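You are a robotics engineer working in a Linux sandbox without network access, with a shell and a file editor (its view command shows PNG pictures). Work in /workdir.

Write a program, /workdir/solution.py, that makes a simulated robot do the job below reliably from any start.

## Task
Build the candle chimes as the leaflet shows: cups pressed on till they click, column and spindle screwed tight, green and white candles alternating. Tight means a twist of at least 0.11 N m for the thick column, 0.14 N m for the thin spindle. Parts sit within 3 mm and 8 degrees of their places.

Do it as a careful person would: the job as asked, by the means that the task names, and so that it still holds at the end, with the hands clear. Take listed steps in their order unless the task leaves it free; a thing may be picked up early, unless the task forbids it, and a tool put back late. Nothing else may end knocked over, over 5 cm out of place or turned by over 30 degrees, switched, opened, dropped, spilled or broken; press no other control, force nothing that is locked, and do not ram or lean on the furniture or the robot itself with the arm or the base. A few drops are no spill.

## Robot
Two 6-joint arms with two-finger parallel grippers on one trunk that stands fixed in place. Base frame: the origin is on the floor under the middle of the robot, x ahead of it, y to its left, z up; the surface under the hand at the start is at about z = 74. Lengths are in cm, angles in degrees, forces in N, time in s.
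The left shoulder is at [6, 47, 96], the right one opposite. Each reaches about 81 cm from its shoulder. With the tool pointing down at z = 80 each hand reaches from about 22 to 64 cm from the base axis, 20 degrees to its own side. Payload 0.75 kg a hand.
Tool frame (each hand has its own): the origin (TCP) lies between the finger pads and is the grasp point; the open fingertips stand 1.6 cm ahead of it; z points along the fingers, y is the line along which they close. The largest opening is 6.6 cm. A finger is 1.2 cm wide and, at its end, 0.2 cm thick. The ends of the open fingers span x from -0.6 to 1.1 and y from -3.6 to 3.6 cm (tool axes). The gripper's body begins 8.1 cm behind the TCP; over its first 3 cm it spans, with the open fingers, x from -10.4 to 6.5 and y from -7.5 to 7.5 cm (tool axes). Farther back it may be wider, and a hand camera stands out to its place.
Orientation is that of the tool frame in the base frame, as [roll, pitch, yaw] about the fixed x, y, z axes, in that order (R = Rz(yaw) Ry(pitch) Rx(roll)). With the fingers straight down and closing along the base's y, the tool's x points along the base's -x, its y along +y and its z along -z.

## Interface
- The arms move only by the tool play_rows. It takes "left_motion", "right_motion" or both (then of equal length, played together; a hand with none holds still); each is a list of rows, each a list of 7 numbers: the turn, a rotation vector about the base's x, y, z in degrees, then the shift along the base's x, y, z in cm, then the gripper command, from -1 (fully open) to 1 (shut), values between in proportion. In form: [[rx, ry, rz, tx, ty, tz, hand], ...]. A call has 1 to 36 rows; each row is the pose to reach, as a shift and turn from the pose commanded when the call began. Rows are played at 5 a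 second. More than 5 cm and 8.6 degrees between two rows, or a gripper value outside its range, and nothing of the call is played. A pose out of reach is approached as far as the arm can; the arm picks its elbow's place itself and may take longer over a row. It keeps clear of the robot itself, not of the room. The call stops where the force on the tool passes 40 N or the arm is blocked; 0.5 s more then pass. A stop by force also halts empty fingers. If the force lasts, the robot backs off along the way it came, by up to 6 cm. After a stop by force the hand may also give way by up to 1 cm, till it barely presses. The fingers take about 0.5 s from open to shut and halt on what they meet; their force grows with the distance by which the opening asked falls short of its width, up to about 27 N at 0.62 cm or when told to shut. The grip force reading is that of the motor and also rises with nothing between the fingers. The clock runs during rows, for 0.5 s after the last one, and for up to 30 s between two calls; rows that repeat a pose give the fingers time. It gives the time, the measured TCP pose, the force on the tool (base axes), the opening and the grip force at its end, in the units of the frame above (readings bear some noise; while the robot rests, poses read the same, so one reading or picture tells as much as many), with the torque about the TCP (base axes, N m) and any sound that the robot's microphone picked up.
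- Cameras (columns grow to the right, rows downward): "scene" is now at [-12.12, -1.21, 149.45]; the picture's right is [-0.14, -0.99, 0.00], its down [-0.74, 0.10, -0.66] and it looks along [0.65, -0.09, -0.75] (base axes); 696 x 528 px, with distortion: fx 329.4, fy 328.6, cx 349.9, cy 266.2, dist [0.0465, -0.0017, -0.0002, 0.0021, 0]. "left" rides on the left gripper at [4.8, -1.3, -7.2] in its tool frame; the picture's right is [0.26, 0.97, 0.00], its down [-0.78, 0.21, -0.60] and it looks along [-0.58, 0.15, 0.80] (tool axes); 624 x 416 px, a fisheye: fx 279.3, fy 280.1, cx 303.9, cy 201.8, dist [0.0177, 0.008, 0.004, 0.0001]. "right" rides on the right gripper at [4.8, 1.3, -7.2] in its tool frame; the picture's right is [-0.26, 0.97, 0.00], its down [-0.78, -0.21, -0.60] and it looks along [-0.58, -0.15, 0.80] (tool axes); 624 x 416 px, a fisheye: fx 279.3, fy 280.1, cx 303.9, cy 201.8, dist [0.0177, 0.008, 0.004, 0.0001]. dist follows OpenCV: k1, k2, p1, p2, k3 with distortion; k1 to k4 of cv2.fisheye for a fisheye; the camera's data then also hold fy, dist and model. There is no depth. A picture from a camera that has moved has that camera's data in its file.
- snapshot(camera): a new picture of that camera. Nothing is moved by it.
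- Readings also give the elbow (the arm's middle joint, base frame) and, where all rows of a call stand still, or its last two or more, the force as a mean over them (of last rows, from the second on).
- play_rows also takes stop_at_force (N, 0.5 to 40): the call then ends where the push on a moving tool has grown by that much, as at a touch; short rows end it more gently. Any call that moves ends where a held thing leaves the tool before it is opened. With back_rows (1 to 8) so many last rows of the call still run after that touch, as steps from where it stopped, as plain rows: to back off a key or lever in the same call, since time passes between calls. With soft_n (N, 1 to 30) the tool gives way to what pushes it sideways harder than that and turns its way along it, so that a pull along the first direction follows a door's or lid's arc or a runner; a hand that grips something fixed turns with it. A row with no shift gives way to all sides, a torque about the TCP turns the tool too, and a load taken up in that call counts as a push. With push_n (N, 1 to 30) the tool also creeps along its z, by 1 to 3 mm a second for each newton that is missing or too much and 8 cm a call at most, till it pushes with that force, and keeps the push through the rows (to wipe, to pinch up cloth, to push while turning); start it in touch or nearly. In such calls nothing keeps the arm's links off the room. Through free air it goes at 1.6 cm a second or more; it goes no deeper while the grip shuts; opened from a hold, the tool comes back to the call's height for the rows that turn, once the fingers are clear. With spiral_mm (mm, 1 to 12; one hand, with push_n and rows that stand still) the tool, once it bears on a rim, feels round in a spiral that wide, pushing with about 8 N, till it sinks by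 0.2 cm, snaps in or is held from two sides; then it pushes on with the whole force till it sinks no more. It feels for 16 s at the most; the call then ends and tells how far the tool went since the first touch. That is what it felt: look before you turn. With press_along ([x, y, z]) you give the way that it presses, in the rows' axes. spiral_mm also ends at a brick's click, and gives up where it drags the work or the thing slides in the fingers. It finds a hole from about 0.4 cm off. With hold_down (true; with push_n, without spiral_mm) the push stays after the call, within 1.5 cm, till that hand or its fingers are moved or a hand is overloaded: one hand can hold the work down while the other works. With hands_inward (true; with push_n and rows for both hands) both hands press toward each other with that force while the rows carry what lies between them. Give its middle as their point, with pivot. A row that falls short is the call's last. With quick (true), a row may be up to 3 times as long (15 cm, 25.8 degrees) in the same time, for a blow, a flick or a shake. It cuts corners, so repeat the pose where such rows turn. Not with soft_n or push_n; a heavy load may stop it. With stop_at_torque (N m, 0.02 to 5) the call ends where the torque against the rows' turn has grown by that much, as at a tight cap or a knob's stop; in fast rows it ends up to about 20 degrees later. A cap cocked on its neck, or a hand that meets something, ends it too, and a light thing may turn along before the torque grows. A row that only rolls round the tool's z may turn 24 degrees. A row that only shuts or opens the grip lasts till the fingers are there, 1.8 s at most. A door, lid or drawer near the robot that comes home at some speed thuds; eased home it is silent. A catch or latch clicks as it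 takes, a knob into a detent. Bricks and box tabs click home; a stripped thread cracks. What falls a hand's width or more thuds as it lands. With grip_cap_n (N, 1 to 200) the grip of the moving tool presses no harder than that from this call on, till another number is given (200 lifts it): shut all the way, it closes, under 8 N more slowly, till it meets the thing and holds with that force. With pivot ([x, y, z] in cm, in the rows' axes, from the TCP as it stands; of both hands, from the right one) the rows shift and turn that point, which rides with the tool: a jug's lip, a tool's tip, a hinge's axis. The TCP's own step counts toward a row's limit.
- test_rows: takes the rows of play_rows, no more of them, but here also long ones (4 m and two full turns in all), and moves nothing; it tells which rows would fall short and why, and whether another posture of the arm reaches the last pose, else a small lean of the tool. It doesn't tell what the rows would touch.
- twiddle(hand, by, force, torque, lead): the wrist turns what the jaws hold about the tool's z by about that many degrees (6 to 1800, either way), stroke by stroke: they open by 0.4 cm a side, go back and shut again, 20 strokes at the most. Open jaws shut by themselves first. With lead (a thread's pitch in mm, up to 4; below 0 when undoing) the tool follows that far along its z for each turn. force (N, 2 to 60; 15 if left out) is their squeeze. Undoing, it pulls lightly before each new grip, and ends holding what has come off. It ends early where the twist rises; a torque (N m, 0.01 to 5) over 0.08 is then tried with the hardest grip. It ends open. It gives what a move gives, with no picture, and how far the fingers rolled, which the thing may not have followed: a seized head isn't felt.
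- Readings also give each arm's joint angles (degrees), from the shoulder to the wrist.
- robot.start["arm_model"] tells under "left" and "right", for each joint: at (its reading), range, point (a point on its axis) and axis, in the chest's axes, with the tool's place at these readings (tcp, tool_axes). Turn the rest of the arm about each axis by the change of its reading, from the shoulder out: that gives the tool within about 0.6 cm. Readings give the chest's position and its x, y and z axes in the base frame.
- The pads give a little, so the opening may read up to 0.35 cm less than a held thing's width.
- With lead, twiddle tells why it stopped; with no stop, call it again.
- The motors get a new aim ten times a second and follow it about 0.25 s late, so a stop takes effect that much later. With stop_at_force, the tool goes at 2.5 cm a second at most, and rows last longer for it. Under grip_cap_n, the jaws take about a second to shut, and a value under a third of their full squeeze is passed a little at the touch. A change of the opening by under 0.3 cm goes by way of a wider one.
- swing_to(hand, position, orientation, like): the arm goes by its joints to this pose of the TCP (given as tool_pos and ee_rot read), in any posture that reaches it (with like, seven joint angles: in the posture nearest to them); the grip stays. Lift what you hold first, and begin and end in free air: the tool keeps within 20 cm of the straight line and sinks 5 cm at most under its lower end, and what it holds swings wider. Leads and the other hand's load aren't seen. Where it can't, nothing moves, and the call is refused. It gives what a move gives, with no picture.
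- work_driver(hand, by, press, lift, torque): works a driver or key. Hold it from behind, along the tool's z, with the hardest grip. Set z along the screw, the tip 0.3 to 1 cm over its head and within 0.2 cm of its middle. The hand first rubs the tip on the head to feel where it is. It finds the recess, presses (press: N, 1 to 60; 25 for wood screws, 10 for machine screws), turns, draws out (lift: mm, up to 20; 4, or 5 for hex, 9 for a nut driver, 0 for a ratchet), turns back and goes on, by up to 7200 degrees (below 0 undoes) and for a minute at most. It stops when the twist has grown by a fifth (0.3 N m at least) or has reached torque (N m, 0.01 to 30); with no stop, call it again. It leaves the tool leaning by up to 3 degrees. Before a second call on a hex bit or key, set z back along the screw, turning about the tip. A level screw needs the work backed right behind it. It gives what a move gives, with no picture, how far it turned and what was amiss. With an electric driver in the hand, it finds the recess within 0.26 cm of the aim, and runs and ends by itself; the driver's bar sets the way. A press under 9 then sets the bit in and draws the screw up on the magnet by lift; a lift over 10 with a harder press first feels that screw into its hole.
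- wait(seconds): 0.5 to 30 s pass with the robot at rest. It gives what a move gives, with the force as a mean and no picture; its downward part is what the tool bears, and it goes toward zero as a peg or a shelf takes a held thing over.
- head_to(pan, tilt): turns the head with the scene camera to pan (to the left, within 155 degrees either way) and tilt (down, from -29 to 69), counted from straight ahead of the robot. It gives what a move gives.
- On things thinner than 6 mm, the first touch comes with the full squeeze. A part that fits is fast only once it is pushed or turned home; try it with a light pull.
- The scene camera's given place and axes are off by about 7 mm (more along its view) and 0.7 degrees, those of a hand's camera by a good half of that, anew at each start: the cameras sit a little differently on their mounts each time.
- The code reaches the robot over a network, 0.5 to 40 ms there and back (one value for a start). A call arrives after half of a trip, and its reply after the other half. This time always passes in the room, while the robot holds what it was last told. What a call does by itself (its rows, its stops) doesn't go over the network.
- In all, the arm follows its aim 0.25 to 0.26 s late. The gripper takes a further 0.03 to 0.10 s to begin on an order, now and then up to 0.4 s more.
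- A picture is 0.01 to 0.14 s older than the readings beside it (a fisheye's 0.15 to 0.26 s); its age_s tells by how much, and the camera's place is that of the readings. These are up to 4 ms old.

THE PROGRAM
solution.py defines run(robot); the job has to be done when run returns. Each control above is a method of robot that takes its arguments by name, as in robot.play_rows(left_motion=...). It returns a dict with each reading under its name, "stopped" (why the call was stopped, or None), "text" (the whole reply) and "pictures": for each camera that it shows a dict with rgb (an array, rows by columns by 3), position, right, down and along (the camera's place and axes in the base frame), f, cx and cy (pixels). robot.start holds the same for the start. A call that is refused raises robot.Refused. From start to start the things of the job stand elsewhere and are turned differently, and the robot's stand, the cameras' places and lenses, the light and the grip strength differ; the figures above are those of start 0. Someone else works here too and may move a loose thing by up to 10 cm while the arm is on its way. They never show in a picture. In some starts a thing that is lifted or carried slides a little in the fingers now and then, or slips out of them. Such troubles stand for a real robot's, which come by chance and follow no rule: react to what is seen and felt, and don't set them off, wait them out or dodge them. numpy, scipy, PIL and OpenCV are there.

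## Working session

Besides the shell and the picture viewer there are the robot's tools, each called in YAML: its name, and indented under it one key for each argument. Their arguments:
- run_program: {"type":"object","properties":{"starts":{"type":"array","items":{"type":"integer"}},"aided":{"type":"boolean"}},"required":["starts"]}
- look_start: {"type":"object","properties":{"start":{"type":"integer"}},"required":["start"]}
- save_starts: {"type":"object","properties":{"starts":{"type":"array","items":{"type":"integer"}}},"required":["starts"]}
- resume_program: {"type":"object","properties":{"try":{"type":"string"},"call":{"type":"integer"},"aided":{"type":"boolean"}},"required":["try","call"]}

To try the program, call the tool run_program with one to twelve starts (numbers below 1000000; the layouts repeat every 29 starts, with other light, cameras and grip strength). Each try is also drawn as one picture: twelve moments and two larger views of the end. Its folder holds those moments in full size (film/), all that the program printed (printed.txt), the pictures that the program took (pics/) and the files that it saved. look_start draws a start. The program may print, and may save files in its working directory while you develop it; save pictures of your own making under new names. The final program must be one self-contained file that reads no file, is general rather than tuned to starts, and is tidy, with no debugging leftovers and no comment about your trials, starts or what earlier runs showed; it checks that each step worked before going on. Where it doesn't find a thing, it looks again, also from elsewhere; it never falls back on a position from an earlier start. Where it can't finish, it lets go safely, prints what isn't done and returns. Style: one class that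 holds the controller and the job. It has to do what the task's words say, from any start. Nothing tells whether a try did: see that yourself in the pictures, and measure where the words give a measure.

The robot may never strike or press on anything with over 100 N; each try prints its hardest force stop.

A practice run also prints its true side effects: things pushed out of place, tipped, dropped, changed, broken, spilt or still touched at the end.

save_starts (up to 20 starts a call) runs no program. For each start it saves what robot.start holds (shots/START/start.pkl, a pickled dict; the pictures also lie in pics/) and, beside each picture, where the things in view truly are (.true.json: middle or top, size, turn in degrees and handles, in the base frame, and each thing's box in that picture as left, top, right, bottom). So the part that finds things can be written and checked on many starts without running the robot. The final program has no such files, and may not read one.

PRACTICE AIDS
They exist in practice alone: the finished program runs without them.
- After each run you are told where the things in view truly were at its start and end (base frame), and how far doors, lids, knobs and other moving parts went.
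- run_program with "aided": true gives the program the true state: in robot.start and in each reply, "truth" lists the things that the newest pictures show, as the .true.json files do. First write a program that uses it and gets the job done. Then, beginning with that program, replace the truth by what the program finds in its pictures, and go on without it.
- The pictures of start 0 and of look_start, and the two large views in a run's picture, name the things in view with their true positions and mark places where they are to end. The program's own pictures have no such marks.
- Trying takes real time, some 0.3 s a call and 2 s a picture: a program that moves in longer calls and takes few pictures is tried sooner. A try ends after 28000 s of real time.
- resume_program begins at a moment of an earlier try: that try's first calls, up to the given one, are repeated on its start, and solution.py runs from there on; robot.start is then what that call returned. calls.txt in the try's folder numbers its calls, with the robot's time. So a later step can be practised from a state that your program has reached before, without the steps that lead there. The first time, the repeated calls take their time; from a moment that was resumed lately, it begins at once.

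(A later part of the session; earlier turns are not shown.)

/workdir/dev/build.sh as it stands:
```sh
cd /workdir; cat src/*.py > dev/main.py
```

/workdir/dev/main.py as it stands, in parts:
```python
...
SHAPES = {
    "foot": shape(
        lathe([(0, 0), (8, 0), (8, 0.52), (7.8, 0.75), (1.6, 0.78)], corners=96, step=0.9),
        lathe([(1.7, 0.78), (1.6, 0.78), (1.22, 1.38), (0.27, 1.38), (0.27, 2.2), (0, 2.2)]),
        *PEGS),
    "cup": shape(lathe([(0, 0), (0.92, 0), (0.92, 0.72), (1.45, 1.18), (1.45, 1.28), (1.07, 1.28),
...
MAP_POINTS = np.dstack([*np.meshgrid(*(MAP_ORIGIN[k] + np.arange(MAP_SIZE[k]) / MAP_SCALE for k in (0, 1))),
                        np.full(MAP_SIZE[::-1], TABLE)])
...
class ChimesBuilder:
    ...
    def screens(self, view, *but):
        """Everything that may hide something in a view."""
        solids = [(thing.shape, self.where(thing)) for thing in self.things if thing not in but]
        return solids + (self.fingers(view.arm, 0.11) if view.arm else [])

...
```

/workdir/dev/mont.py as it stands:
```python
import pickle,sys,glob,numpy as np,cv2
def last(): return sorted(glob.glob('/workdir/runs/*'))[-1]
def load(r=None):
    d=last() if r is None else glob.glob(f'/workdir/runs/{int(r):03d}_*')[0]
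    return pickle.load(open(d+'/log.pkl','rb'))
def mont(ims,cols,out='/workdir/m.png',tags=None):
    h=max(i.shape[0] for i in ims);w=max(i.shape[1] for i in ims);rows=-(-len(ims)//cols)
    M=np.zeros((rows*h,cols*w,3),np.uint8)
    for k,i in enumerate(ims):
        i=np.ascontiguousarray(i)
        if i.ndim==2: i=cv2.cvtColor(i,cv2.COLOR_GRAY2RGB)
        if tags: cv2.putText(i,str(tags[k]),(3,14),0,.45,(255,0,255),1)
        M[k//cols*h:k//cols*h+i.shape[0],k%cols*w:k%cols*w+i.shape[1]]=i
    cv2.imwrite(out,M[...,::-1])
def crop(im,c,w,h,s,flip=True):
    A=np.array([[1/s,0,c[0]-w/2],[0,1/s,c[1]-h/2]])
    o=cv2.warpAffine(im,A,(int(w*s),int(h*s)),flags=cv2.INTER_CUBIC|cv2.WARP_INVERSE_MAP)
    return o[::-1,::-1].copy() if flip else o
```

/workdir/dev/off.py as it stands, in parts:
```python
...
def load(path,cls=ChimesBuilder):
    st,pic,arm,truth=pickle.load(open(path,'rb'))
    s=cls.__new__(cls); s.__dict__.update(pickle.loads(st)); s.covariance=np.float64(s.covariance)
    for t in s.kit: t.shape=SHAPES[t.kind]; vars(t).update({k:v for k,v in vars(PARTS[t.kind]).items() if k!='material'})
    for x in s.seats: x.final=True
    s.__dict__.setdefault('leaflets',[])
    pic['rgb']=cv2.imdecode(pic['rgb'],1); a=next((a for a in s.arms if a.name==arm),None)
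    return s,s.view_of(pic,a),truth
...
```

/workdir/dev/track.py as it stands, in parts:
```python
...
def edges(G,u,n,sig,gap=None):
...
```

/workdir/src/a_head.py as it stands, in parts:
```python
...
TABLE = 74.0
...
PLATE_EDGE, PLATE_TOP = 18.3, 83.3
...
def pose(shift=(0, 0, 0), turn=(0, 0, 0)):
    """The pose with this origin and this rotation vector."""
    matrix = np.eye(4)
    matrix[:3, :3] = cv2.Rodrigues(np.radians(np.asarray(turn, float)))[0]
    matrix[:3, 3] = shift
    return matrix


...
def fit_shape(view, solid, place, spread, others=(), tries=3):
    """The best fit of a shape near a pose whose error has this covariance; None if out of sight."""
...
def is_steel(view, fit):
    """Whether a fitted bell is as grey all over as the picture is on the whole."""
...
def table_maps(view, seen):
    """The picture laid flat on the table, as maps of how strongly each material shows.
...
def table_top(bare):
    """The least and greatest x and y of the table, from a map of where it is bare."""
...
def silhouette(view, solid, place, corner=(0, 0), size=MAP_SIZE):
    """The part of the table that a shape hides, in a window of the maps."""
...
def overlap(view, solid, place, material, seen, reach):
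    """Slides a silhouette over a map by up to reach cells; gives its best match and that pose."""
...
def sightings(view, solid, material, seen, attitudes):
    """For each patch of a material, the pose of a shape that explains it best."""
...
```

```bash
cd /workdir; cat dev/off.py dev/sh.py dev/lg.sh; sh dev/lg.sh 050_start110 0 100 . 170 | head -90
```

```text
"""offline: load per-picture state"""
import sys,pickle,glob; sys.path.insert(0,'/workdir/dev')
from main import *
from mont import mont,crop
np.set_printoptions(precision=2,suppress=True,linewidth=200)
def load(path,cls=ChimesBuilder):
    st,pic,arm,truth=pickle.load(open(path,'rb'))
    s=cls.__new__(cls); s.__dict__.update(pickle.loads(st)); s.covariance=np.float64(s.covariance)
    for t in s.kit: t.shape=SHAPES[t.kind]; vars(t).update({k:v for k,v in vars(PARTS[t.kind]).items() if k!='material'})
    for x in s.seats: x.final=True
    s.__dict__.setdefault('leaflets',[])
    pic['rgb']=cv2.imdecode(pic['rgb'],1); a=next((a for a in s.arms if a.name==arm),None)
    return s,s.view_of(pic,a),truth
def ck(run,n,cls=ChimesBuilder):
    s=cls.__new__(cls); s.__dict__.update(pickle.load(open(f'/workdir/runs/{run}/ck_{n}.pkl','rb')))
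    for t in s.kit: t.shape=SHAPES[t.kind]; vars(t).update({k:v for k,v in vars(PARTS[t.kind]).items() if k!='material'})
    for x in s.seats: x.final=True
    return s
def get(s,name): return next(t for t in s.kit if t.name.startswith(name))
"""sh.py run n ... [run n ...] [-z]: montage of overlays"""
import sys,glob,cv2; sys.path.insert(0,'/workdir/dev')
from mont import *
z='-z' in sys.argv; fs=[]; tags=[]
for a in sys.argv[1:]:
    if '_' in a: d=a
    elif a[0]!='-': fs.append(f'/workdir/runs/{d}/ov/{int(a):04d}.jpg'); tags.append(d.split('start')[1]+':'+a)
ims=[cv2.imread(f)[...,::-1] for f in fs]
if z: ims=[i[220:680,330:950] for i in ims]
elif len(ims)>1: ims=[cv2.resize(i,(624,416),interpolation=cv2.INTER_AREA) for i in ims]
mont(ims,min(len(ims),2 if len(ims)==4 else 3),tags=tags)
# lg.sh run from to [pattern]
awk -v a=$2 -v b=$3 '$1+0>=a && $1+0<=b' /workdir/runs/$1*/log.txt | grep -E "${4:-##|>>}" | sed -E 's/ +/ /g; s/\[ /[/g' | cut -c1-${5:-190}
6 ## sight 6s foot[28. 19.]0 cup[45. 20.]0 cup[27. 41.]0 cup[46. 36.]0 cup[29. 2.]0 column[24. 34.]0 bar[30. -9.]0 spindle[26. -23.]0 bell[59. 26.]0 bell[33. -31.]0 candl
8 fit ok sc 0.75 sur 1.7 vis 0.96 d 23 [1.11 0.34 0.18 -2.12 1.15 -0.08] foot 1 est [26.22 19.45 75.1 ] yaw 61.0 lean 0.0 | true [25.4, 19.8, 75.1] -27.0 0
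10 fit ok sc 0.63 sur 0.4 vis 0.95 d 24 [-0.19 0.05 0.04 0.07 -0.09 0.02] foot 1 est [26.28 19.52 75.1 ] yaw 61.5 lean 0.0 | true [25.4, 19.8, 75.1] -27.0 0
10 fit ok sc 0.71 sur 0.2 vis 1.00 d 25 [-0.12 -0.08 -0.12 0.1 -0.02 -0.02] column 1 est [22.85 34.76 77.8 ] yaw 0.0 lean 0.0 | true [21.9, 35.0, 77.8] 45.0 0
10 fit ok sc 0.65 sur 0.2 vis 0.89 d 30 [-0.03 -0. -0.32 0.29 0.09 -0.13] cup 2 est [25.8 41.66 75.4 ] yaw 0.0 lean 0.0 | true [24.8, 41.9, 75.4] -96.0 0
12 fit ok sc 0.74 sur 0.7 vis 0.95 d 24 [0.07 0.07 -0.08 -0.07 -0.1 -0.05] foot 1 est [26.11 19.49 75.1 ] yaw 61.7 lean 0.0 | true [25.4, 19.8, 75.1] -27.0 0
12 fit ok sc 0.90 sur 0.5 vis 0.85 d 35 [0.18 -0.54 2.32 -0.28 0.02 0.19] rack 1 est [52.12 30.06 74.94] yaw 98.1 lean 0.0
12 fit ok sc 0.69 sur 0.0 vis 1.00 d 30 [-0.01 -0. 0. 0.13 0.06 -0.02] cup 3 est [44.91 36.08 75.4 ] yaw 0.0 lean 0.0 | true [44.0, 36.6, 75.4] 149.0 0
12 fit ok sc 0.57 sur 0.6 vis 0.66 d 10 [0.14 -0.15 0.02 -0.04 -0.05 0.07] finger
12 fit BAD sc 0.28 sur 13.4 vis 0.64 d 9 [0.27 -0.3 -0.03 0.11 0.03 -0.06] finger
16 fit ok sc 0.52 sur 0.3 vis 0.95 d 27 [-1.02 0.25 0.27 -0.32 -0.33 -0.04] foot 1 est [26.11 19.7 75.1 ] yaw 61.6 lean 0.0 | true [25.4, 19.8, 75.1] -27.0 0
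16 fit ok sc 0.73 sur 0.3 vis 0.46 d 47 [0.46 -0.39 -0.57 0.05 -0. 0.04] rack 1 est [52.17 30.24 74.94] yaw 97.7 lean 0.0
16 fit ok sc 0.62 sur 2.3 vis 1.00 d 38 [0.06 -0.1 -0.35 0.24 0.27 -0.13] column 1 est [22.67 34.92 77.8 ] yaw 0.0 lean 0.0 | true [21.9, 35.0, 77.8] 45.0 0
16 fit ok sc 0.68 sur 1.7 vis 1.00 d 21 [0.23 -0.12 -0.06 -0.01 0.54 -0.28] cup 4 est [27.37 3.09 75.4 ] yaw 0.0 lean 0.0 | true [27.1, 3.0, 75.4] 169.0 0
18 fit ok sc 0.57 sur 3.4 vis 0.95 d 27 [-0.51 -0.36 -0.14 0.34 0.06 -0.07] foot 1 est [26.09 19.8 75.1 ] yaw 61.8 lean 0.0 | true [25.4, 19.8, 75.1] -27.0 0
18 fit ok sc 0.76 sur 0.9 vis 0.32 d 42 [0.07 -0.47 0.01 -0.02 0.4 -0.11] rack 1 est [51.96 30.49 74.94] yaw 98.1 lean 0.0
18 fit ok sc 0.67 sur 0.3 vis 1.00 d 40 [0.02 -0.09 -0.01 -0.01 0.15 -0.08] column 1 est [22.67 35. 77.8 ] yaw 0.0 lean 0.0 | true [21.9, 35.0, 77.8] 45.0 0
20 fit ok sc 0.40 sur 1.4 vis 0.94 d 27 [-0.14 0.38 0.19 -0.02 0.13 -0.14] foot 1 est [26.05 19.8 75.1 ] yaw 61.7 lean 0.0 | true [25.4, 19.8, 75.1] -27.0 0
20 fit ok sc 0.72 sur 3.5 vis 0.71 d 30 [-1.08 0.22 -5.93 -0.12 -0.09 -0.84] bar 1 est [28.17 -7.78 74.66] yaw 4.2 lean 1.2 | true [27.8, -7.7, 74.9] 5.0 0
20 fit ok sc 0.58 sur 5.8 vis 1.00 d 26 [0.12 -0.03 -0.28 -0.01 -0.2 -0.16] cup 4 est [27.61 3.11 75.4 ] yaw 0.0 lean 0.0 | true [27.1, 3.0, 75.4] 169.0 0
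20 fit ok sc 0.51 sur 3.6 vis 0.65 d 9 [-0.25 -0.03 -0.08 0.27 0.03 -0.17] finger
20 fit ok sc 0.54 sur 2.0 vis 0.66 d 10 [0.07 -0.07 0.2 0.02 0.05 -0.02] finger
23 fit ok sc 0.81 sur 0.8 vis 0.30 d 23 [-0.06 0.11 0.06 -0.04 0.18 -0. ] foot 1 est [25.79 19.58 75.1 ] yaw 61.9 lean 0.0 | true [25.4, 19.8, 75.1] -27.0 0
23 fit ok sc 0.88 sur 0.2 vis 0.72 d 28 [0.06 -0.3 0.09 -0.01 -0.04 0.13] rack 1 est [51.71 30.26 74.94] yaw 98.2 lean 0.0
23 fit ok sc 0.89 sur 0.1 vis 0.35 d 40 [-0.23 0.01 -0.03 0. -0.03 0.02] bar 1 est [27.88 -7.83 74.94] yaw 4.3 lean 1.1 | true [27.8, -7.7, 74.9] 5.0 0
23 fit ok sc 0.56 sur 0.1 vis 0.78 d 28 [0.05 0.05 0.1 0.06 -0.01 -0.02] candle 2 est [52.83 22.83 77.6 ] yaw 98.3 lean 0.1 | true [52.4, 23.3, 77.6] -81.0 0
23 fit ok sc 0.77 sur 0.1 vis 1.00 d 26 [0.01 -0.01 0.02 -0.01 0.04 -0.03] cup 3 est [44.55 36.22 75.4 ] yaw 0.0 lean 0.0 | true [44.0, 36.6, 75.4] 149.0 0
23 fit ok sc 0.83 sur 0.0 vis 0.78 d 29 [-0.08 -0.08 0.03 0. 0.01 -0.02] candle 3 est [50.62 37.68 77.6 ] yaw 98.3 lean 0.1 | true [50.0, 38.1, 77.6] -81.0 0
23 fit ok sc 0.69 sur 0.7 vis 1.00 d 32 [-0.01 0.02 0.07 0.02 -0.11 -0.04] cup 4 est [27.26 2.9 75.4 ] yaw 0.0 lean 0.0 | true [27.1, 3.0, 75.4] 169.0 0
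23 fit ok sc 0.75 sur 0.0 vis 1.00 d 24 [-0.04 -0.02 0. 0.04 -0. -0.04] cup 1 est [43.21 20.83 75.4 ] yaw 0.0 lean 0.0 | true [42.9, 21.3, 75.4] -47.0 0
25 fit ok sc 0.85 sur 0.3 vis 0.86 d 23 [0.02 -0.36 -0.01 -0.09 0.04 0.12] rack 1 est [51.65 30.22 74.94] yaw 98.3 lean 0.0
25 fit ok sc 0.75 sur 0.6 vis 0.79 d 23 [-0.03 -0.02 0.04 -0.04 0.06 -0.01] candle 3 est [50.52 37.64 77.6 ] yaw 98.3 lean 0.1 | true [50.0, 38.1, 77.6] -81.0 0
25 fit ok sc 0.80 sur 0.1 vis 0.78 d 25 [-0.13 0.18 -0.04 -0.01 -0.03 0. ] candle 2 est [52.71 22.77 77.6 ] yaw 98.3 lean 0.2 | true [52.4, 23.3, 77.6] -81.0 0
25 fit ok sc 0.71 sur 0.1 vis 0.79 d 23 [0.06 0.08 -0.04 0.02 0.04 -0.01] candle 4 est [51.28 32.71 77.6 ] yaw 98.2 lean 0.1 | true [50.8, 33.2, 77.6] -81.0 0
25 fit ok sc 0.66 sur 0.2 vis 0.78 d 23 [-0.28 0.13 0. 0. -0.03 -0.01] candle 1 est [51.99 27.73 77.6 ] yaw 98.3 lean 0.3 | true [51.6, 28.3, 77.6] -81.0 0
25 fit ok sc 0.84 sur 0.1 vis 1.00 d 22 [0.05 0.02 -0.01 -0.01 0.01 0.02] cup 3 est [44.47 36.17 75.4 ] yaw 0.0 lean 0.0 | true [44.0, 36.6, 75.4] 149.0 0
25 fit ok sc 0.78 sur 0.2 vis 1.00 d 23 [-0.03 0.02 0.02 0.02 -0.05 -0.06] cup 1 est [43.16 20.8 75.4 ] yaw 0.0 lean 0.0 | true [42.9, 21.3, 75.4] -47.0 0
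25 fit BAD sc 0.32 sur 9.5 vis 0.79 d 26 [-0. -0.02 -0.1 -1.26 -1.27 0.08] bell 1 est [56.84 26.97 75.34] yaw 0.0 lean 0.0 | true [31.6, -29.0, 75.3] 30.0 0
27 fit ok sc 0.86 sur 0.4 vis 0.89 d 22 [0.23 -0.61 -0.05 0. -0. 0.09] rack 1 est [51.62 30.2 74.94] yaw 98.2 lean 0.0
27 fit ok sc 0.69 sur 0.0 vis 0.79 d 21 [0.08 0.01 0. -0.01 0.01 0. ] candle 4 est [51.26 32.71 77.6 ] yaw 98.2 lean 0.1 | true [50.8, 33.2, 77.6] -81.0 0
27 fit ok sc 0.66 sur 0.1 vis 0.79 d 22 [0.01 -0.02 -0.01 -0.01 -0.01 -0.01] candle 1 est [51.97 27.72 77.6 ] yaw 98.2 lean 0.3 | true [51.6, 28.3, 77.6] -81.0 0
27 fit ok sc 0.73 sur 0.1 vis 0.79 d 23 [-0.02 0.06 -0.04 0.02 0.01 -0.02] candle 3 est [50.54 37.64 77.59] yaw 98.2 lean 0.1 | true [50.0, 38.1, 77.6] -81.0 0
27 fit ok sc 0.75 sur 0.0 vis 0.16 d 23 [-0.03 0.03 -0.02 -0.01 -0.01 -0. ] candle 2 est [52.7 22.77 77.6 ] yaw 98.2 lean 0.2 | true [52.4, 23.3, 77.6] -81.0 0
27 fit ok sc 0.78 sur 0.1 vis 0.25 d 22 [0.01 -0.01 -0.02 0.01 0. 0.02] cup 3 est [44.47 36.18 75.4 ] yaw 0.0 lean 0.0 | true [44.0, 36.6, 75.4] 149.0 0
27 fit ok sc 0.79 sur 0.2 vis 0.53 d 23 [-0. 0.02 -0.02 -0.01 -0. -0.06] cup 1 est [43.15 20.8 75.4 ] yaw 0.0 lean 0.0 | true [42.9, 21.3, 75.4] -47.0 0
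27 fit BAD sc 0.33 sur 9.8 vis 1.00 d 25 [-0.02 -0.04 -0.13 1.73 -0.43 0.04] bell 1 est [56.83 26.98 75.34] yaw 0.0 lean 0.0 | true [31.6, -29.0, 75.3] 30.0 0
29 fit ok sc 0.83 sur 2.4 vis 0.12 d 36 [0.04 -0.18 0.09 0.19 -0.03 -0.1 ] foot 1 est [25.73 19.56 75.1 ] yaw 61.9 lean 0.0 | true [25.4, 19.8, 75.1] -27.0 0
29 fit ok sc 0.96 sur 0.2 vis 0.71 d 22 [0.27 -0.01 -0.24 -0.01 0.04 0.11] rack 1 est [51.6 30.22 74.94] yaw 98.1 lean 0.0
29 fit ok sc 0.63 sur 0.4 vis 0.48 d 21 [-0.09 0.08 -0.04 0.03 0.01 0. ] candle 3 est [50.55 37.66 77.59] yaw 98.1 lean 0.1 | true [50.0, 38.1, 77.6] -81.0 0
29 fit ok sc 0.71 sur 0.2 vis 0.80 d 21 [-0.01 0.02 0. -0.03 -0.01 0.02] candle 4 est [51.25 32.72 77.61] yaw 98.1 lean 0.2 | true [50.8, 33.2, 77.6] -81.0 0
29 fit ok sc 0.71 sur 0.3 vis 0.79 d 22 [-0.03 0.04 -0.02 -0.02 -0. -0.03] candle 1 est [51.95 27.74 77.6 ] yaw 98.1 lean 0.3 | true [51.6, 28.3, 77.6] -81.0 0
29 fit ok sc 0.66 sur 0.7 vis 0.55 d 24 [0. -0.1 -0.07 -0.04 -0. -0.01] candle 2 est [52.65 22.8 77.61] yaw 98.1 lean 0.2 | true [52.4, 23.3, 77.6] -81.0 0
29 fit ok sc 0.69 sur 1.4 vis 1.00 d 27 [0.05 0. -0.05 -0.05 0.02 -0.05] cup 1 est [43.12 20.83 75.4 ] yaw 0.0 lean 0.0 | true [42.9, 21.3, 75.4] -47.0 0
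29 fit BAD sc 0.19 sur 9.3 vis 0.90 d 23 [0. -0.01 0.13 -1.69 0.55 0.1 ] bell 1 est [56.82 26.99 75.34] yaw 0.0 lean 0.0 | true [31.6, -29.0, 75.3] 30.0 0
29 ## lose bell 1 est [56.82 26.99 75.34] yaw 0.0 lean 0.0 | true [31.6, -29.0, 75.3] 30.0 0 t=78
32 ## sight 0s bell[58. 27.]0 t=88
34 fit ok sc 0.68 sur 1.6 vis 0.89 d 21 [0.1 -1.53 0.06 -0. 0.01 0.1 ] rack 1 est [51.59 30.22 74.94] yaw 98.1 lean 0.0
34 fit ok sc 0.66 sur 0.3 vis 0.79 d 21 [0.07 0.01 0.01 -0.04 0.02 -0.01] candle 4 est [51.24 32.72 77.61] yaw 98.1 lean 0.3 | true [50.8, 33.2, 77.6] -81.0 0
34 fit ok sc 0.66 sur 0.2 vis 0.80 d 21 [-0.09 0.02 -0.02 -0.01 -0.02 -0.01] candle 1 est [51.94 27.73 77.59] yaw 98.1 lean 0.4 | true [51.6, 28.3, 77.6] -81.0 0
34 fit ok sc 0.73 sur 0.0 vis 0.79 d 22 [-0.03 0.03 0.02 -0.01 0. -0. ] candle 3 est [50.53 37.66 77.59] yaw 98.1 lean 0.1 | true [50.0, 38.1, 77.6] -81.0 0
34 fit ok sc 0.79 sur 0.0 vis 0.25 d 23 [0. -0.02 0.01 0.01 -0. -0.01] candle 2 est [52.64 22.79 77.61] yaw 98.1 lean 0.2 | true [52.4, 23.3, 77.6] -81.0 0
34 fit ok sc 0.68 sur 0.1 vis 0.24 d 23 [-0.02 0.03 0.01 -0.01 -0.02 -0. ] cup 1 est [43.11 20.83 75.4 ] yaw 0.0 lean 0.0 | true [42.9, 21.3, 75.4] -47.0 0
34 fit BAD sc 0.25 sur 5.4 vis 1.00 d 24 [-0.02 -0.05 -0.15 1.12 -0.71 0. ] bell 1 est [57.75 27.25 75.34] yaw 0.0 lean 0.0 | true [31.6, -29.0, 75.3] 30.0 0
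36 fit ok sc 0.87 sur 0.6 vis 0.91 d 23 [0.25 -0.8 0.13 -0.01 0.03 0.08] rack 1 est [51.58 30.22 74.94] yaw 98.1 lean 0.0
36 fit ok sc 0.70 sur 0.4 vis 0.79 d 21 [0.12 0.04 -0. 0.01 0.05 -0. ] candle 2 est [52.63 22.8 77.61] yaw 98.1 lean 0.2 | true [52.4, 23.3, 77.6] -81.0 0
36 fit ok sc 0.62 sur 0.5 vis 0.79 d 22 [0.03 0.07 0.01 -0.04 0.02 0.01] candle 1 est [51.92 27.74 77.6 ] yaw 98.1 lean 0.4 | true [51.6, 28.3, 77.6] -81.0 0
36 fit ok sc 0.65 sur 0.9 vis 0.79 d 23 [-0.02 0. 0.05 -0.05 -0.01 0.04] candle 4 est [51.22 32.73 77.61] yaw 98.1 lean 0.3 | true [50.8, 33.2, 77.6] -81.0 0
36 fit ok sc 0.81 sur 0.3 vis 0.78 d 25 [0. -0.09 0.01 0. 0.02 -0.06] candle 3 est [50.51 37.67 77.58] yaw 98.1 lean 0.0 | true [50.0, 38.1, 77.6] -81.0 0
36 fit ok sc 0.87 sur 0.3 vis 1.00 d 25 [0.05 0.03 -0.01 0.02 -0.07 0.14] cup 3 est [44.44 36.21 75.4 ] yaw 0.0 lean 0.0 | true [44.0, 36.6, 75.4] 149.0 0
36 fit BAD sc 0.28 sur 2.9 vis 1.00 d 24 [-0. -0.03 -0.06 0.95 -0.17 0.03] bell 1 est [57.74 27.26 75.34] yaw 0.0 lean 0.0 | true [31.6, -29.0, 75.3] 30.0 0
36 ## lose bell 1 est [57.74 27.26 75.34] yaw 0.0 lean 0.0 | true [31.6, -29.0, 75.3] 30.0 0 t=98
39 fit ok sc 0.64 sur 10.0 vis 0.76 d 30 [0.07 0.28 0.15 0.14 -0.38 0.32] foot 1 est [25.74 19.45 75.1 ] yaw 61.9 lean 0.0 | true [25.4, 19.8, 75.1] -27.0 0
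39 fit ok sc 0.60 sur 4.0 vis 0.94 d 24 [0.45 -0.26 0.02 -0.18 0.16 -0.32] bar 1 est [27.71 -7.86 74.91] yaw 4.6 lean 0.9 | true [27.8, -7.7, 74.9] 5.0 0
39 fit ok sc 0.84 sur 1.6 vis 1.00 d 28 [-0.72 -0.23 -0.8 -0.51 -0.28 -0.49] rest 1 est [34.76 -17.19 74.6 ] yaw 89.3 lean 0.0
39 fit ok sc 0.70 sur 0.1 vis 0.09 d 43 [0.03 0.01 0.01 -0.03 0.05 -0. ] column 1 est [22.28 34.74 77.8 ] yaw 0.0 lean 0.0 | true [21.9, 35.0, 77.8] 45.0 0
39 fit ok sc 0.76 sur 0.5 vis 1.00 d 32 [0.05 -0.03 -0.04 -0.21 0.11 -0.1 ] spindle 1 est [24.21 -21.35 78.27] yaw 0.0 lean 0.0
39 fit ok sc 0.88 sur 1.2 vis 1.00 d 23 [0.03 0.03 -0.02 -0.05 -0.02 0.02] cup 4 est [27.18 2.86 75.4 ] yaw 0.0 lean 0.0 | true [27.1, 3.0, 75.4] 169.0 0
39 ## sight 0s t=106
39 ## sight 0s t=106
42 fit ok sc 0.67 sur 3.5 vis 0.94 d 24 [-0.02 -0.33 0.03 0. 0.16 -0.04] foot 1 est [25.72 19.54 75.1 ] yaw 62.0 lean 0.0 | true [25.4, 19.8, 75.1] -27.0 0
42 fit ok sc 0.54 sur 0.1 vis 0.15 d 43 [0.08 -0.03 -0.16 0.18 0.04 -0.07] rack 1 est [51.58 30.24 74.93] yaw 98.2 lean 0.0
42 fit ok sc 0.76 sur 0.5 vis 1.00 d 33 [-0.08 -0.08 -0.04 0.03 -0.03 -0.02] column 1 est [22.29 34.75 77.8 ] yaw 0.0 lean 0.0 | true [21.9, 35.0, 77.8] 45.0 0
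42 fit ok sc 0.67 sur 0.1 vis 0.97 d 39 [-0. -0. -0.01 0.03 0.06 -0.04] cup 2 est [25.29 41.63 75.4 ] yaw 0.0 lean 0.0 | true [24.8, 41.9, 75.4] -96.0 0
42 ## sight 0s t=115
42 ## sight 0s t=115
44 fit ok sc 0.74 sur 0.1 vis 0.10 d 23 [0.02 -0.02 -0. -0. 0.02 -0.02] foot 1 est [25.72 19.54 75.1 ] yaw 62.0 lean 0.0 | true [25.4, 19.8, 75.1] -27.0 0
44 fit ok sc 0.83 sur 0.0 vis 0.11 d 32 [0. -0.02 -0.03 -0.03 0.02 0.06] rack 1 est [51.57 30.25 74.93] yaw 98.2 lean 0.0
44 fit ok sc 0.82 sur 2.7 vis 1.00 d 22 [-0.05 -0.05 0.06 -0.04 -0.04 0.15] column 1 est [22.26 34.74 77.8 ] yaw 0.0 lean 0.0 | true [21.9, 35.0, 77.8] 45.0 0
44 fit ok sc 0.87 sur 0.4 vis 1.00 d 24 [0.04 0.01 0.02 -0. -0.04 0.11] cup 2 est [25.26 41.63 75.4 ] yaw 0.0 lean 0.0 | true [24.8, 41.9, 75.4] -96.0 0
44 fit ok sc 0.61 sur 0.6 vis 1.00 d 28 [-0.03 0.06 -0.03 -0.02 -0.03 -0.05] cup 3 est [44.4 36.2 75.4] yaw 0.0 lean 0.0 | true [44.0, 36.6, 75.4] 149.0 0
```

```bash
cd /workdir; export OMP_NUM_THREADS=1; python3 dev/sh.py 050_start110 6 48 50 52 && echo ok
```

```text
ok
```

View /workdir/m.png

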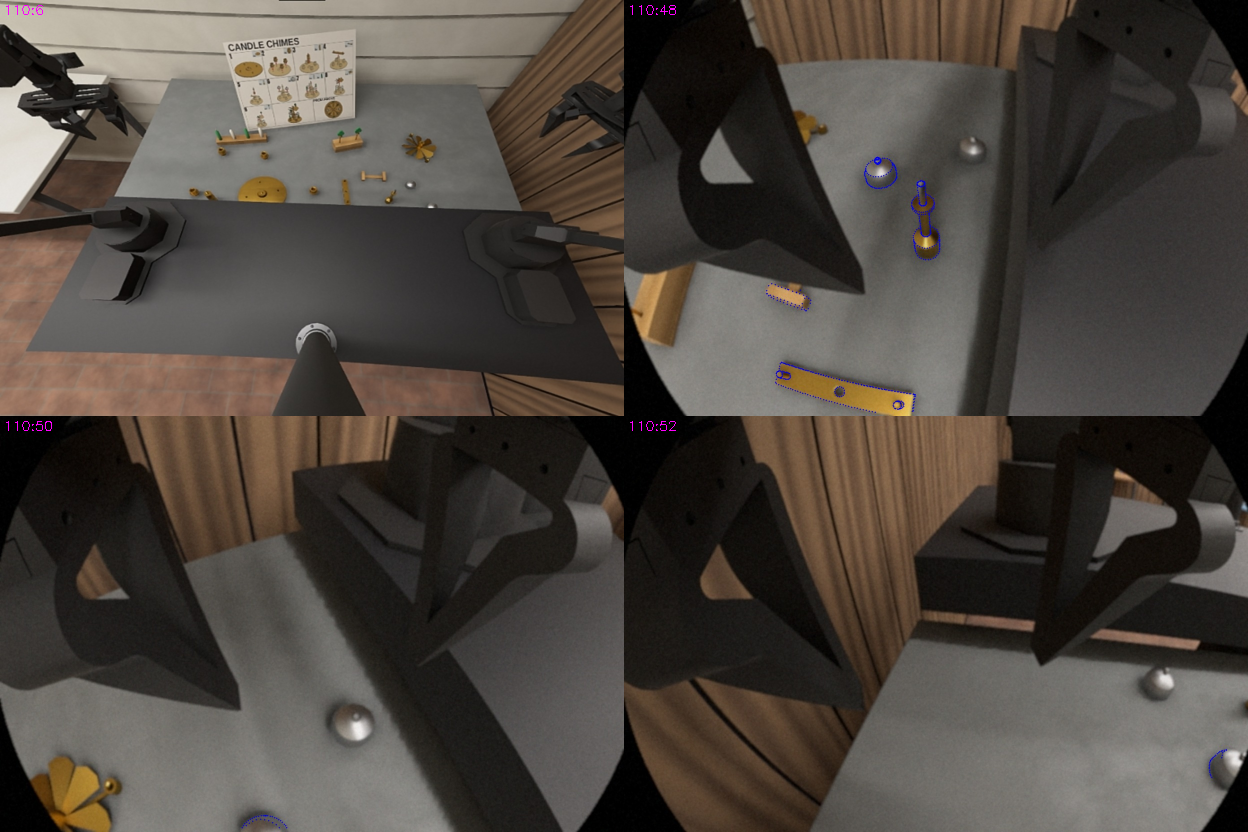

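```bash
cd /workdir; export OMP_NUM_THREADS=1; sh dev/build.sh; cat > /tmp/t.py <<'E'
import sys; sys.path.insert(0,'/workdir/dev')
from off import *
ims=[]
for n in (48,50,52):
    s,view,truth=load(f'/workdir/runs/050_start110/ov/{n:04d}.pkl')
    print(n,'table',s.table.ravel(), 'mir',s.mirages)
    def cover(solid, place): return 1 - cv2.dilate(silhouette(view, solid, place), np.ones((3, 3)))
    seen = ((MAP_POINTS[..., :2] > s.table[0] - [10 * (s.table[0, 0] < 25), 0]) & (MAP_POINTS[..., :2] < s.table[1])).all(2)
    fixtures = [(solid, np.eye(4)) for solid in (SHAPES["plate"], *s.leaflets)]
    for solid, place in s.screens(view) + fixtures: seen = seen * cover(solid, place)
    maps=table_maps(view,seen); seen=maps['seen']
    for p in sightings(view,SHAPES['bell'],maps['steel'],seen,[(0,0)]):
        spread = np.diag([0.5, 0.5, 0.1, 0.7, 0.7, 0.15]) ** 2
        fit = fit_shape(view, SHAPES["bell"], p, spread, s.screens(view))
        print(p[:3,3], overlap(view,SHAPES['bell'],p,maps['steel'],seen,3)[0], fit and (fit.score,fit.edges.share,is_steel(view,fit)))
    im=np.dstack([maps['steel'].clip(0)*seen,maps['steel'].clip(0)*seen,seen*.4])[100:260,:140]
    ims.append(cv2.resize(np.uint8(im*255),None,fx=3,fy=3))
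mont(ims,3)
E
python3 /tmp/t.py
```

```text
48 table [ 25.25 -62.5   83.75  62.75] mir [('bell', array([57.76, 27.25, 75.34]))]
[ 42.75 -31.56  74.  ] 0.7006991505622864 (np.float64(0.6269538196099183), 0.06832298136645963, np.True_)
[ 25.05 -29.78  74.  ] 0.5092325806617737 (np.float64(0.050039816577451095), 0.9753086419753086, np.True_)
[ 32.52 -23.28  74.  ] 0.765538215637207 (np.float64(0.0867588360746593), 0.8875, np.True_)
[ 31.77 -15.22  74.  ] 0.46944954991340637 (np.float64(0.7436175610097111), 0.05421686746987952, np.True_)
[ 46.55 -12.48  74.  ] 0.8157424330711365 (np.float64(0.13135671248207895), 0.49693251533742333, np.True_)
[31.55 -5.02 74.  ] 0.7350051999092102 (np.float64(0.21780043156580586), 0.9285714285714286, np.False_)
50 table [ 25.25 -62.5   83.75  62.75] mir [('bell', array([57.76, 27.25, 75.34]))]
[ 31.75 -59.78  74.  ] 0.800579845905304 (np.float64(0.2750188917091957), 1.0, np.False_)
[ 30.45 -45.53  74.  ] 0.6075459718704224 None
[ 41.78 -32.31  74.  ] 0.7523565888404846 (np.float64(0.15696746445981005), 0.7962962962962963, np.False_)
[ 32.5  -30.56  74.  ] 0.5458132028579712 (np.float64(0.4881855075960712), 0.2619047619047619, np.True_)
52 table [ 25.25 -62.5   83.75  62.75] mir [('bell', array([57.76, 27.25, 75.34]))]
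[ 38.97 -59.8   74.  ] 0.7430741190910339 (np.float64(0.11624960802254976), 0.8235294117647058, np.True_)
```

```bash
cd /workdir; export OMP_NUM_THREADS=1; grep -n "self.table" src/*.py; cat > /tmp/t.py <<'E'
import sys; sys.path.insert(0,'/workdir/dev')
from off import *
H=pickle.load(open('/tmp/heads.pkl','rb'))
print(type(H),len(H)); h=H[0] if isinstance(H,list) else next(iter(H.items())); print(type(h),[type(x) for x in h] if not isinstance(h,str) else h)
E
python3 /tmp/t.py
```

```text
src/b_filter.py:19:        self.table = None
src/d_plan.py:112:        for x in np.arange(max(27, self.table[0, 0] + 2 + radius), 54, 2):
src/d_plan.py:141:        return self.table_seats(thing, arms, next_arm)
src/d_plan.py:151:        seats = enumerate(seat for _, seat in self.table_seats(thing, [arm], arm))
src/d_plan.py:193:        nearest = max(30.5, self.table[0, 0] + FOOT_RADIUS - 0.5)
src/e_find.py:31:        seen = ((MAP_POINTS[..., :2] > self.table[0] - [10 * (self.table[0, 0] < 25), 0])
src/e_find.py:32:                & (MAP_POINTS[..., :2] < self.table[1])).all(2)
src/e_find.py:275:        self.table = table_top(table_maps(view, 1)["bare"])
<class 'dict'> 48
<class 'tuple'> [<class 'int'>, <class 'tuple'>]
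```

```bash
cd /workdir; export OMP_NUM_THREADS=1; cat > /tmp/t.py <<'E'
import sys; sys.path.insert(0,'/workdir/dev')
from off import *
H=pickle.load(open('/tmp/heads.pkl','rb'))
k=next(iter(H)); print([type(x) for x in H[k]], H[k][0] if isinstance(H[k][0],str) else '')
E
python3 /tmp/t.py; cat src/d_plan.py
```

```text
[<class 'str'>, <class 'types.SimpleNamespace'>] /workdir/runs/031_start2/ov/0005.pkl

    # ---- Choosing grasps and places ----

    def obstacles(self, *but):
        """Points on all that a hand has to keep clear of."""
        plate = [(PLATE_EDGE + 0.5 - x, y, PLATE_TOP + 0.3) for x in (0, 3, 6, 9) for y in range(-60, 61)]
        bases = [carry(arm.shoulder @ spin(EZ, yaw), [6, 0, z]) for arm in self.arms
                 for yaw in range(-90, 91, 30) for z in range(-10, 7, 2)]
        things = [thing for thing in self.kit if (thing.found or self.riders(thing)) and thing not in but]
        sheets = [leaflet.corners[0] for leaflet in self.leaflets]
        return np.concatenate([plate, bases, self.cloud(*things), *sheets])

    def strain(self, arm, tool):
        """How awkward a pose is for the arm's joints; infinite if it is out of reach."""
        joints = self.joints_for(arm, tool)
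        margins = np.minimum(joints - JOINT_LOW, JOINT_HIGH - joints)
        if margins.min() < 0 or np.linalg.norm((tool - arm.shoulder)[:2, 3]) < 15:
            return np.inf
        return (max(0, 66 - joints[2]) / 20) ** 2 + max(0, 1 - margins.min() / 8) + (joints[3] / 90) ** 2

    def clearance(self, arm, tool, opening, points):
        links = link_poses(arm.side, self.joints_for(arm, tool))
        elbow, wrist = (carry(arm.shoulder, links[k][:3, 3]) for k in (2, 4))
        return min(box_distance(hand_boxes(opening), tool, points), line_distance(elbow, wrist, points) - 5)

    def effort(self, arm, tool, opening, rise, points):
        """How hard it is to come down to a pose from rise cm above it; infinite if impossible."""
        body, tips = carry(tool, BODY_CORNERS), fingertips(tool, opening)[:, 2].min()
        if (tips < TABLE - 0.2 or body[:, 2].min() < TABLE + 0.9
                or body[:, 0].max() > max(62, tool[0, 3] + 9) or body[:, 1].min() < min(-58, tool[1, 3] - 8)):
            return np.inf
        strain = max(self.strain(arm, tool), 0.5 * self.strain(arm, raised(tool, rise)))
        if strain == np.inf:
            return strain
        gap = min(self.clearance(arm, raised(tool, lift), opening, points[points[:, 2] > tips + 0.1])
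                  for lift in (0, 2.5))
        return strain + (max(0, 1.4 - gap) / 0.6) ** 2 if gap > 0.15 else np.inf

    @staticmethod
    def grasps(thing, tilts=(-30, -15, 0, 10, 20, 30, 40, 47, 54), twists=(0,)):
        """All ways to hold a thing, with the tool's pose in the thing's axes."""
        # Unless the fingers are tilted, the camera sees a slender part end-on and cannot tell its lean.
        slender = thing.kind in ("candle", "striker")
        for grip in thing.handles:
            frame = pose((grip.offset, 0, grip.height), EX * grip.roll)
            for yaw, twist, tilt in itertools.product(grip.yaws, twists, tilts):
                slant = np.radians(abs(tilt))
                rise = 0.4 * np.cos(slant) + 0.5 * np.sin(slant) + max(0, slant - 1.2)
                pinch = PINCH - 0.17 * EX * (thing.torque > 0 and tilt == 0 and not grip.penalty)
                tool = frame @ downward(EZ * rise, yaw + twist, tilt) @ pose(-pinch)
                penalty = grip.penalty + (tilt / 45) ** 2 + 0.3 * (tilt < 0)
                yield SimpleNamespace(pose=tool, width=grip.width, tilt=round(180 - lean(tool)),
                                      penalty=penalty + slender * np.clip((20 - tilt) / 14, 0, 2.5))

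    def detour(self, arm, tool):
        """A small cost for bringing an arm out and for turning its wrist to a pose."""
        return 0.3 * (arm.parked > 0) + abs(self.joints_for(arm, tool)[5] - arm.aim[5]) / 900

    def picks(self, thing):
        """The possible ways to take a thing from where it is, as (effort, arm, grasp)."""
        place, top = self.where(thing), self.cloud(thing)[:, 2].max()
        points, result = off_axis(place, self.obstacles(thing)), []
        tilts = range(-112, 113, 4) if self.is_lying(thing) else range(-41, 55, 6)
        for grasps in (self.grasps(thing), self.grasps(thing, tilts, (-5, 0, 5))):
            for grasp, arm in itertools.product(grasps, self.arms):
                tool = place @ grasp.pose
                if abs(tool[2, 1]) < (0.56 if thing.kind == "bar" else 0.35) and tool[2, 2] < -0.5:
                    effort = self.effort(arm, tool, grasp.width + 1.6, top + 4 - tool[2, 3], points)
                    effort += 2 * abs(tool[2, 1])
                    if effort < np.inf:
                        result.append((effort + grasp.penalty + self.detour(arm, tool), arm, grasp))
            result.sort(key=lambda way: way[0])
            if result and result[0][0] < 3:
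                break
        return result

    def best_turn(self, arm, grasp, seat, points, memory):
        """The least effort of bringing a thing onto a seat, and the turn about the seat for it."""
        place, options = self.where(seat), []
        points = off_axis(place, points)
        for turn, penalty in seat.turns.items():
            tool = place @ spin(EZ, turn) @ grasp.pose
            key = (arm.side, grasp.width, *np.round(tool[:3].ravel(), 2))
            if key not in memory:
                memory[key] = self.effort(arm, tool, grasp.width + 0.9, seat.entry + 2, points)
                if memory[key] < np.inf:
                    memory[key] += self.detour(arm, tool)
            options.append((memory[key] + penalty, turn))
        return min(options)

    @staticmethod
    def is_firm(thing, grasp, seat):
        """A grip on a thin pin will do for moving a part over the table, but not for mounting it."""
        return not seat.final or grasp.width > 0.75 * thing.handles[0].width

    def best_way(self, thing, picks, seat):
        """The best of these picks for bringing a thing onto a seat, as (effort, arm, grasp)."""
        points, memory, best = self.obstacles(thing), {}, (np.inf, None, None)
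        for effort, arm, grasp in picks:
            effort += (grasp.tilt / 35) ** 2
            if grasp.tilt <= seat.tilt and effort < best[0] and self.is_firm(thing, grasp, seat):
                effort += 1.5 * self.best_turn(arm, grasp, seat, points, memory)[0]
                if effort < best[0]:
                    best = (effort, arm, grasp)
        return best

    def table_seats(self, thing, arms, next_arm):
        """Free places on the table, with penalties, where these arms may leave a thing for the next."""
        points = self.cloud(*[item for item in self.things if item is not thing])[:, :2]
        radius, foot, options = thing.shape.bounds[1, 0], self.where(self.foot)[:3, 3], []
        work_place = foot if self.work_place is None else self.work_place
        for x in np.arange(max(27, self.table[0, 0] + 2 + radius), 54, 2):
            for y in range(-44, 41, 2):
                spot = np.array([x, y, TABLE])
                gap = min(np.linalg.norm(points - spot[:2], axis=1).min(),
                          line_distance(foot, work_place, spot[None]) - FOOT_RADIUS - 0.5) - radius
                if gap > 2:
                    first = min(self.span(arm, spot) for arm in arms)
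                    options.append(((max(0, first - 56) / 7) ** 2 + (max(0, 6 - gap) / 3) ** 2
                                    + (max(0, self.span(next_arm, spot) - 48 - thing.tilt / 6) / 4) ** 2
                                    + np.linalg.norm(spot - self.middle(thing)) / 40, spot))
        chosen = []
        for penalty, spot in sorted(options, key=lambda option: option[0]):
            if len(chosen) < 6 and all(np.linalg.norm(spot - other) > 3.9 and penalty < least + 6
                                       for least, other in chosen):
                chosen.append((penalty, spot))
        return [(penalty, self.new_seat(thing.kind, None, spot)) for penalty, spot in chosen]

    def sockets(self, thing):
        """The free sockets for a part in its holder."""
        seats = [self.new_seat(thing.kind, holder, (x, 0, 0.5)) for holder in self.things
                 if thing.kind in holder.holds for x in holder.holds[1]]
        others = [item for item in self.things if item.kind == thing.kind]
        return [seat for seat in seats
                if all(np.linalg.norm(self.offset(item, seat)[:3, 3]) > 1 for item in others)]

    def resting_seats(self, thing, arms, next_arm):
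        """Places, with penalties, where a thing can be left standing."""
        if thing.kind == "striker":
            return [(0, seat) for seat in self.sockets(thing)]
        return self.table_seats(thing, arms, next_arm)

    def laying_pose(self, arm, thing):
        """Where to let go of a thing so that it falls upright, or else lies where it can be set up.

        That is easiest with its top pointing 60 degrees past the arm, on either side.
        """
        points, rolls, options = self.obstacles(thing), stable_rolls(thing.shape), []
        steady = 0.8 * heading((thing.shape.cloud[:, 2].mean(), thing.shape.bounds[1, 1]))
        axis = EX if abs(thing.local[1, 2]) > 0.7 else EY
        seats = enumerate(seat for _, seat in self.table_seats(thing, [arm], arm))
        for (rank, seat), turn, tilt in itertools.product(seats, range(0, 360, 30), range(-56, 57, 4)):
            away = unit((seat.local - arm.shoulder)[:2, 3])
            tool = downward(np.zeros(3), heading(away) + turn * (-1) ** thing.relays) @ spin(axis, tilt)
            place = tool @ thing.local
            falls = lean(place) > steady or thing.kind == "striker"
            roll = min(rolls[1:], key=lambda roll: abs(roll - lean(place))) if falls else 0
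            if not falls or turn % 180 == 60:
                lowest = min(lowest_point(thing.shape, place), fingertips(tool, 3)[:, 2].min())
                tool = seat.local @ pose([*-carry(place, thing.shape.middle)[:2], 0.1 - lowest]) @ tool
                cost = abs(roll - lean(place)) / 5 + rank / 4
                cost += falls * (6 + roll / 20 + 3 * place[:2, 2] @ away)
                options.append((cost + self.effort(arm, tool, self.opening(arm) + 1.6, 4, points), tool))
        cost, tool = min(options, key=lambda option: option[0], default=(np.inf, None))
        if cost == np.inf:
            raise LookupError(f"there is no place to put {thing.name} down")
        return tool

    @staticmethod
    def span(arm, point):
        return np.linalg.norm(point[:2] - arm.shoulder[:2, 3])

    def in_the_way(self, spot):
        """The things that the foot would meet if it slid to a spot."""
        start = self.where(self.foot)[:2, 3]
        start = start + 2.5 * unit(spot[:2] - start)
        return [thing for thing in self.things if thing is not self.foot and thing.parent is None
                and line_distance(start, spot[:2], self.cloud(thing)[:, :2])
                < FOOT_RADIUS + (1.5 if thing.entry else 0.7)]

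    def choose_work_place(self):
        """Where both arms reach the foot best, without too much clearing of its way there."""
        def stretch(spot):
            left, right = (self.span(arm, spot) for arm in self.arms)
            return ((max(0, min(left, right) - 52.5) / 1.6) ** 2 + (max(0, left - 52) / 3.5) ** 2
                    + (max(0, right - 54) / 4.5) ** 2)

        def trouble(spot):
            clearing = sum(0.7 if thing.entry else np.inf for thing in self.in_the_way(spot))
            return 0.8 + clearing + np.linalg.norm(spot - here) / 40

        here = self.where(self.foot)[:3, 3]
        nearest = max(30.5, self.table[0, 0] + FOOT_RADIUS - 0.5)
        spots = [np.array([x, y, TABLE])
                 for x in np.arange(nearest, 48, 1.5) for y in np.arange(-18, 19, 1.5)]
        options = [(stretch(here) + max(0, 29 - here[0]), here)]
        options += [(stretch(spot) + trouble(spot), spot) for spot in spots]
        return min(options, key=lambda option: option[0])[1]
```

```bash
cd /workdir; export OMP_NUM_THREADS=1; cat > /tmp/t.py <<'E'
import sys; sys.path.insert(0,'/workdir/dev')
from off import *
H=pickle.load(open('/tmp/heads.pkl','rb'))
for k in sorted(H,key=lambda k:k%29):
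    v=H[k][1]; t=table_top(table_maps(v,1)['bare'])
    eye=v.pose[:3,3]; hid=eye[0]+(PLATE_EDGE-eye[0])*(eye[2]-TABLE)/(eye[2]-PLATE_TOP)
    print(k%29,k,t.ravel(),round(hid,1))
E
python3 /tmp/t.py; grep -n '"plate"' -A2 src/a_head.py
```

```text
0 29 [ 23.25 -63.5   83.75  62.75] 22.5
0 58 [ 23.5  -64.25  83.75  61.25] 22.6
1 30 [ 26.25 -69.5   83.75  57.5 ] 22.9
1 59 [ 25.5  -69.25  83.75  57.25] 22.5
2 2 [ 23.25 -75.5   83.75  52.  ] 22.9
2 31 [ 23.5  -74.5   83.75  51.5 ] 22.8
2 60 [ 23.25 -74.    83.75  53.5 ] 22.6
3 32 [ 25.   -76.25  83.75  50.25] 22.8
3 61 [ 25.25 -73.5   83.75  53.25] 22.8
4 33 [ 24.25 -70.75  83.75  56.25] 22.8
4 62 [ 23.25 -71.    83.75  57.25] 22.5
5 34 [ 26.5  -70.25  83.75  58.25] 22.6
5 63 [ 26.   -72.    83.75  55.5 ] 22.5
6 35 [ 25.5  -76.25  83.75  51.25] 22.4
6 64 [ 25.5  -73.5   83.75  52.75] 22.5
7 36 [ 24.5  -56.5   83.75  62.75] 22.7
7 65 [ 24.   -55.75  83.75  62.75] 22.5
8 37 [ 25.5  -77.    83.75  48.75] 22.5
8 66 [ 25.25 -77.    83.75  46.  ] 22.6
9 38 [ 32.75 -69.    83.75  57.  ] 22.6
9 67 [ 30.5  -71.25  83.75  56.25] 22.4
10 39 [ 23.25 -70.75  83.75  56.5 ] 22.6
10 68 [ 23.25 -69.5   83.75  57.75] 22.8
11 40 [ 23.5  -64.5   83.75  62.75] 22.7
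11 69 [ 23.25 -64.75  83.75  62.75] 22.7
12 41 [ 26.75 -68.75  83.75  58.75] 22.5
12 70 [ 26.   -69.75  83.75  54.25] 22.9
13 42 [ 25.75 -69.5   83.75  56.  ] 22.8
14 43 [ 24.75 -63.75  83.75  62.75] 22.5
14 72 [ 27.5  -63.75  83.75  62.75] 22.6
15 44 [ 23.25 -70.5   83.75  56.75] 22.9
16 45 [ 24.25 -71.5   83.75  57.25] 22.8
16 74 [ 23.25 -69.    83.75  55.25] 22.9
17 46 [ 23.25 -63.75  83.75  61.25] 22.7
17 75 [ 24.75 -64.25  83.75  62.75] 22.6
18 47 [ 23.75 -67.5   83.75  59.  ] 22.7
18 76 [ 23.5  -69.75  83.75  56.5 ] 22.7
19 48 [ 30.75 -65.    83.75  62.25] 22.8
20 49 [ 26.   -60.    83.75  62.75] 22.6
21 50 [ 23.5  -77.    83.75  47.25] 22.8
22 51 [ 23.25 -74.    83.75  54.  ] 22.6
22 80 [ 23.25 -72.25  83.75  53.  ] 22.7
23 52 [ 23.25 -60.25  83.75  62.75] 22.7
24 53 [ 27.5  -64.25  83.75  60.75] 22.7
25 54 [ 31.75 -67.25  83.75  60.75] 22.6
26 55 [ 26.5  -68.    83.75  60.75] 22.5
27 56 [ 27.5  -60.    83.75  62.75] 22.8
28 57 [ 23.25 -70.75  83.75  58.25] 22.6
347:    "plate": shape(box(20, 200, PLATE_TOP - TABLE, pose((PLATE_EDGE - 10, 0, TABLE)), 10)),
348-    "finger": shape(prism(FINGER, step=0.15)),
349-    "thumb": shape(prism(FINGER[:, [0, 1, 2, 4, 3]] * [1, 1, 1, -1, -1], step=0.15)),
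```

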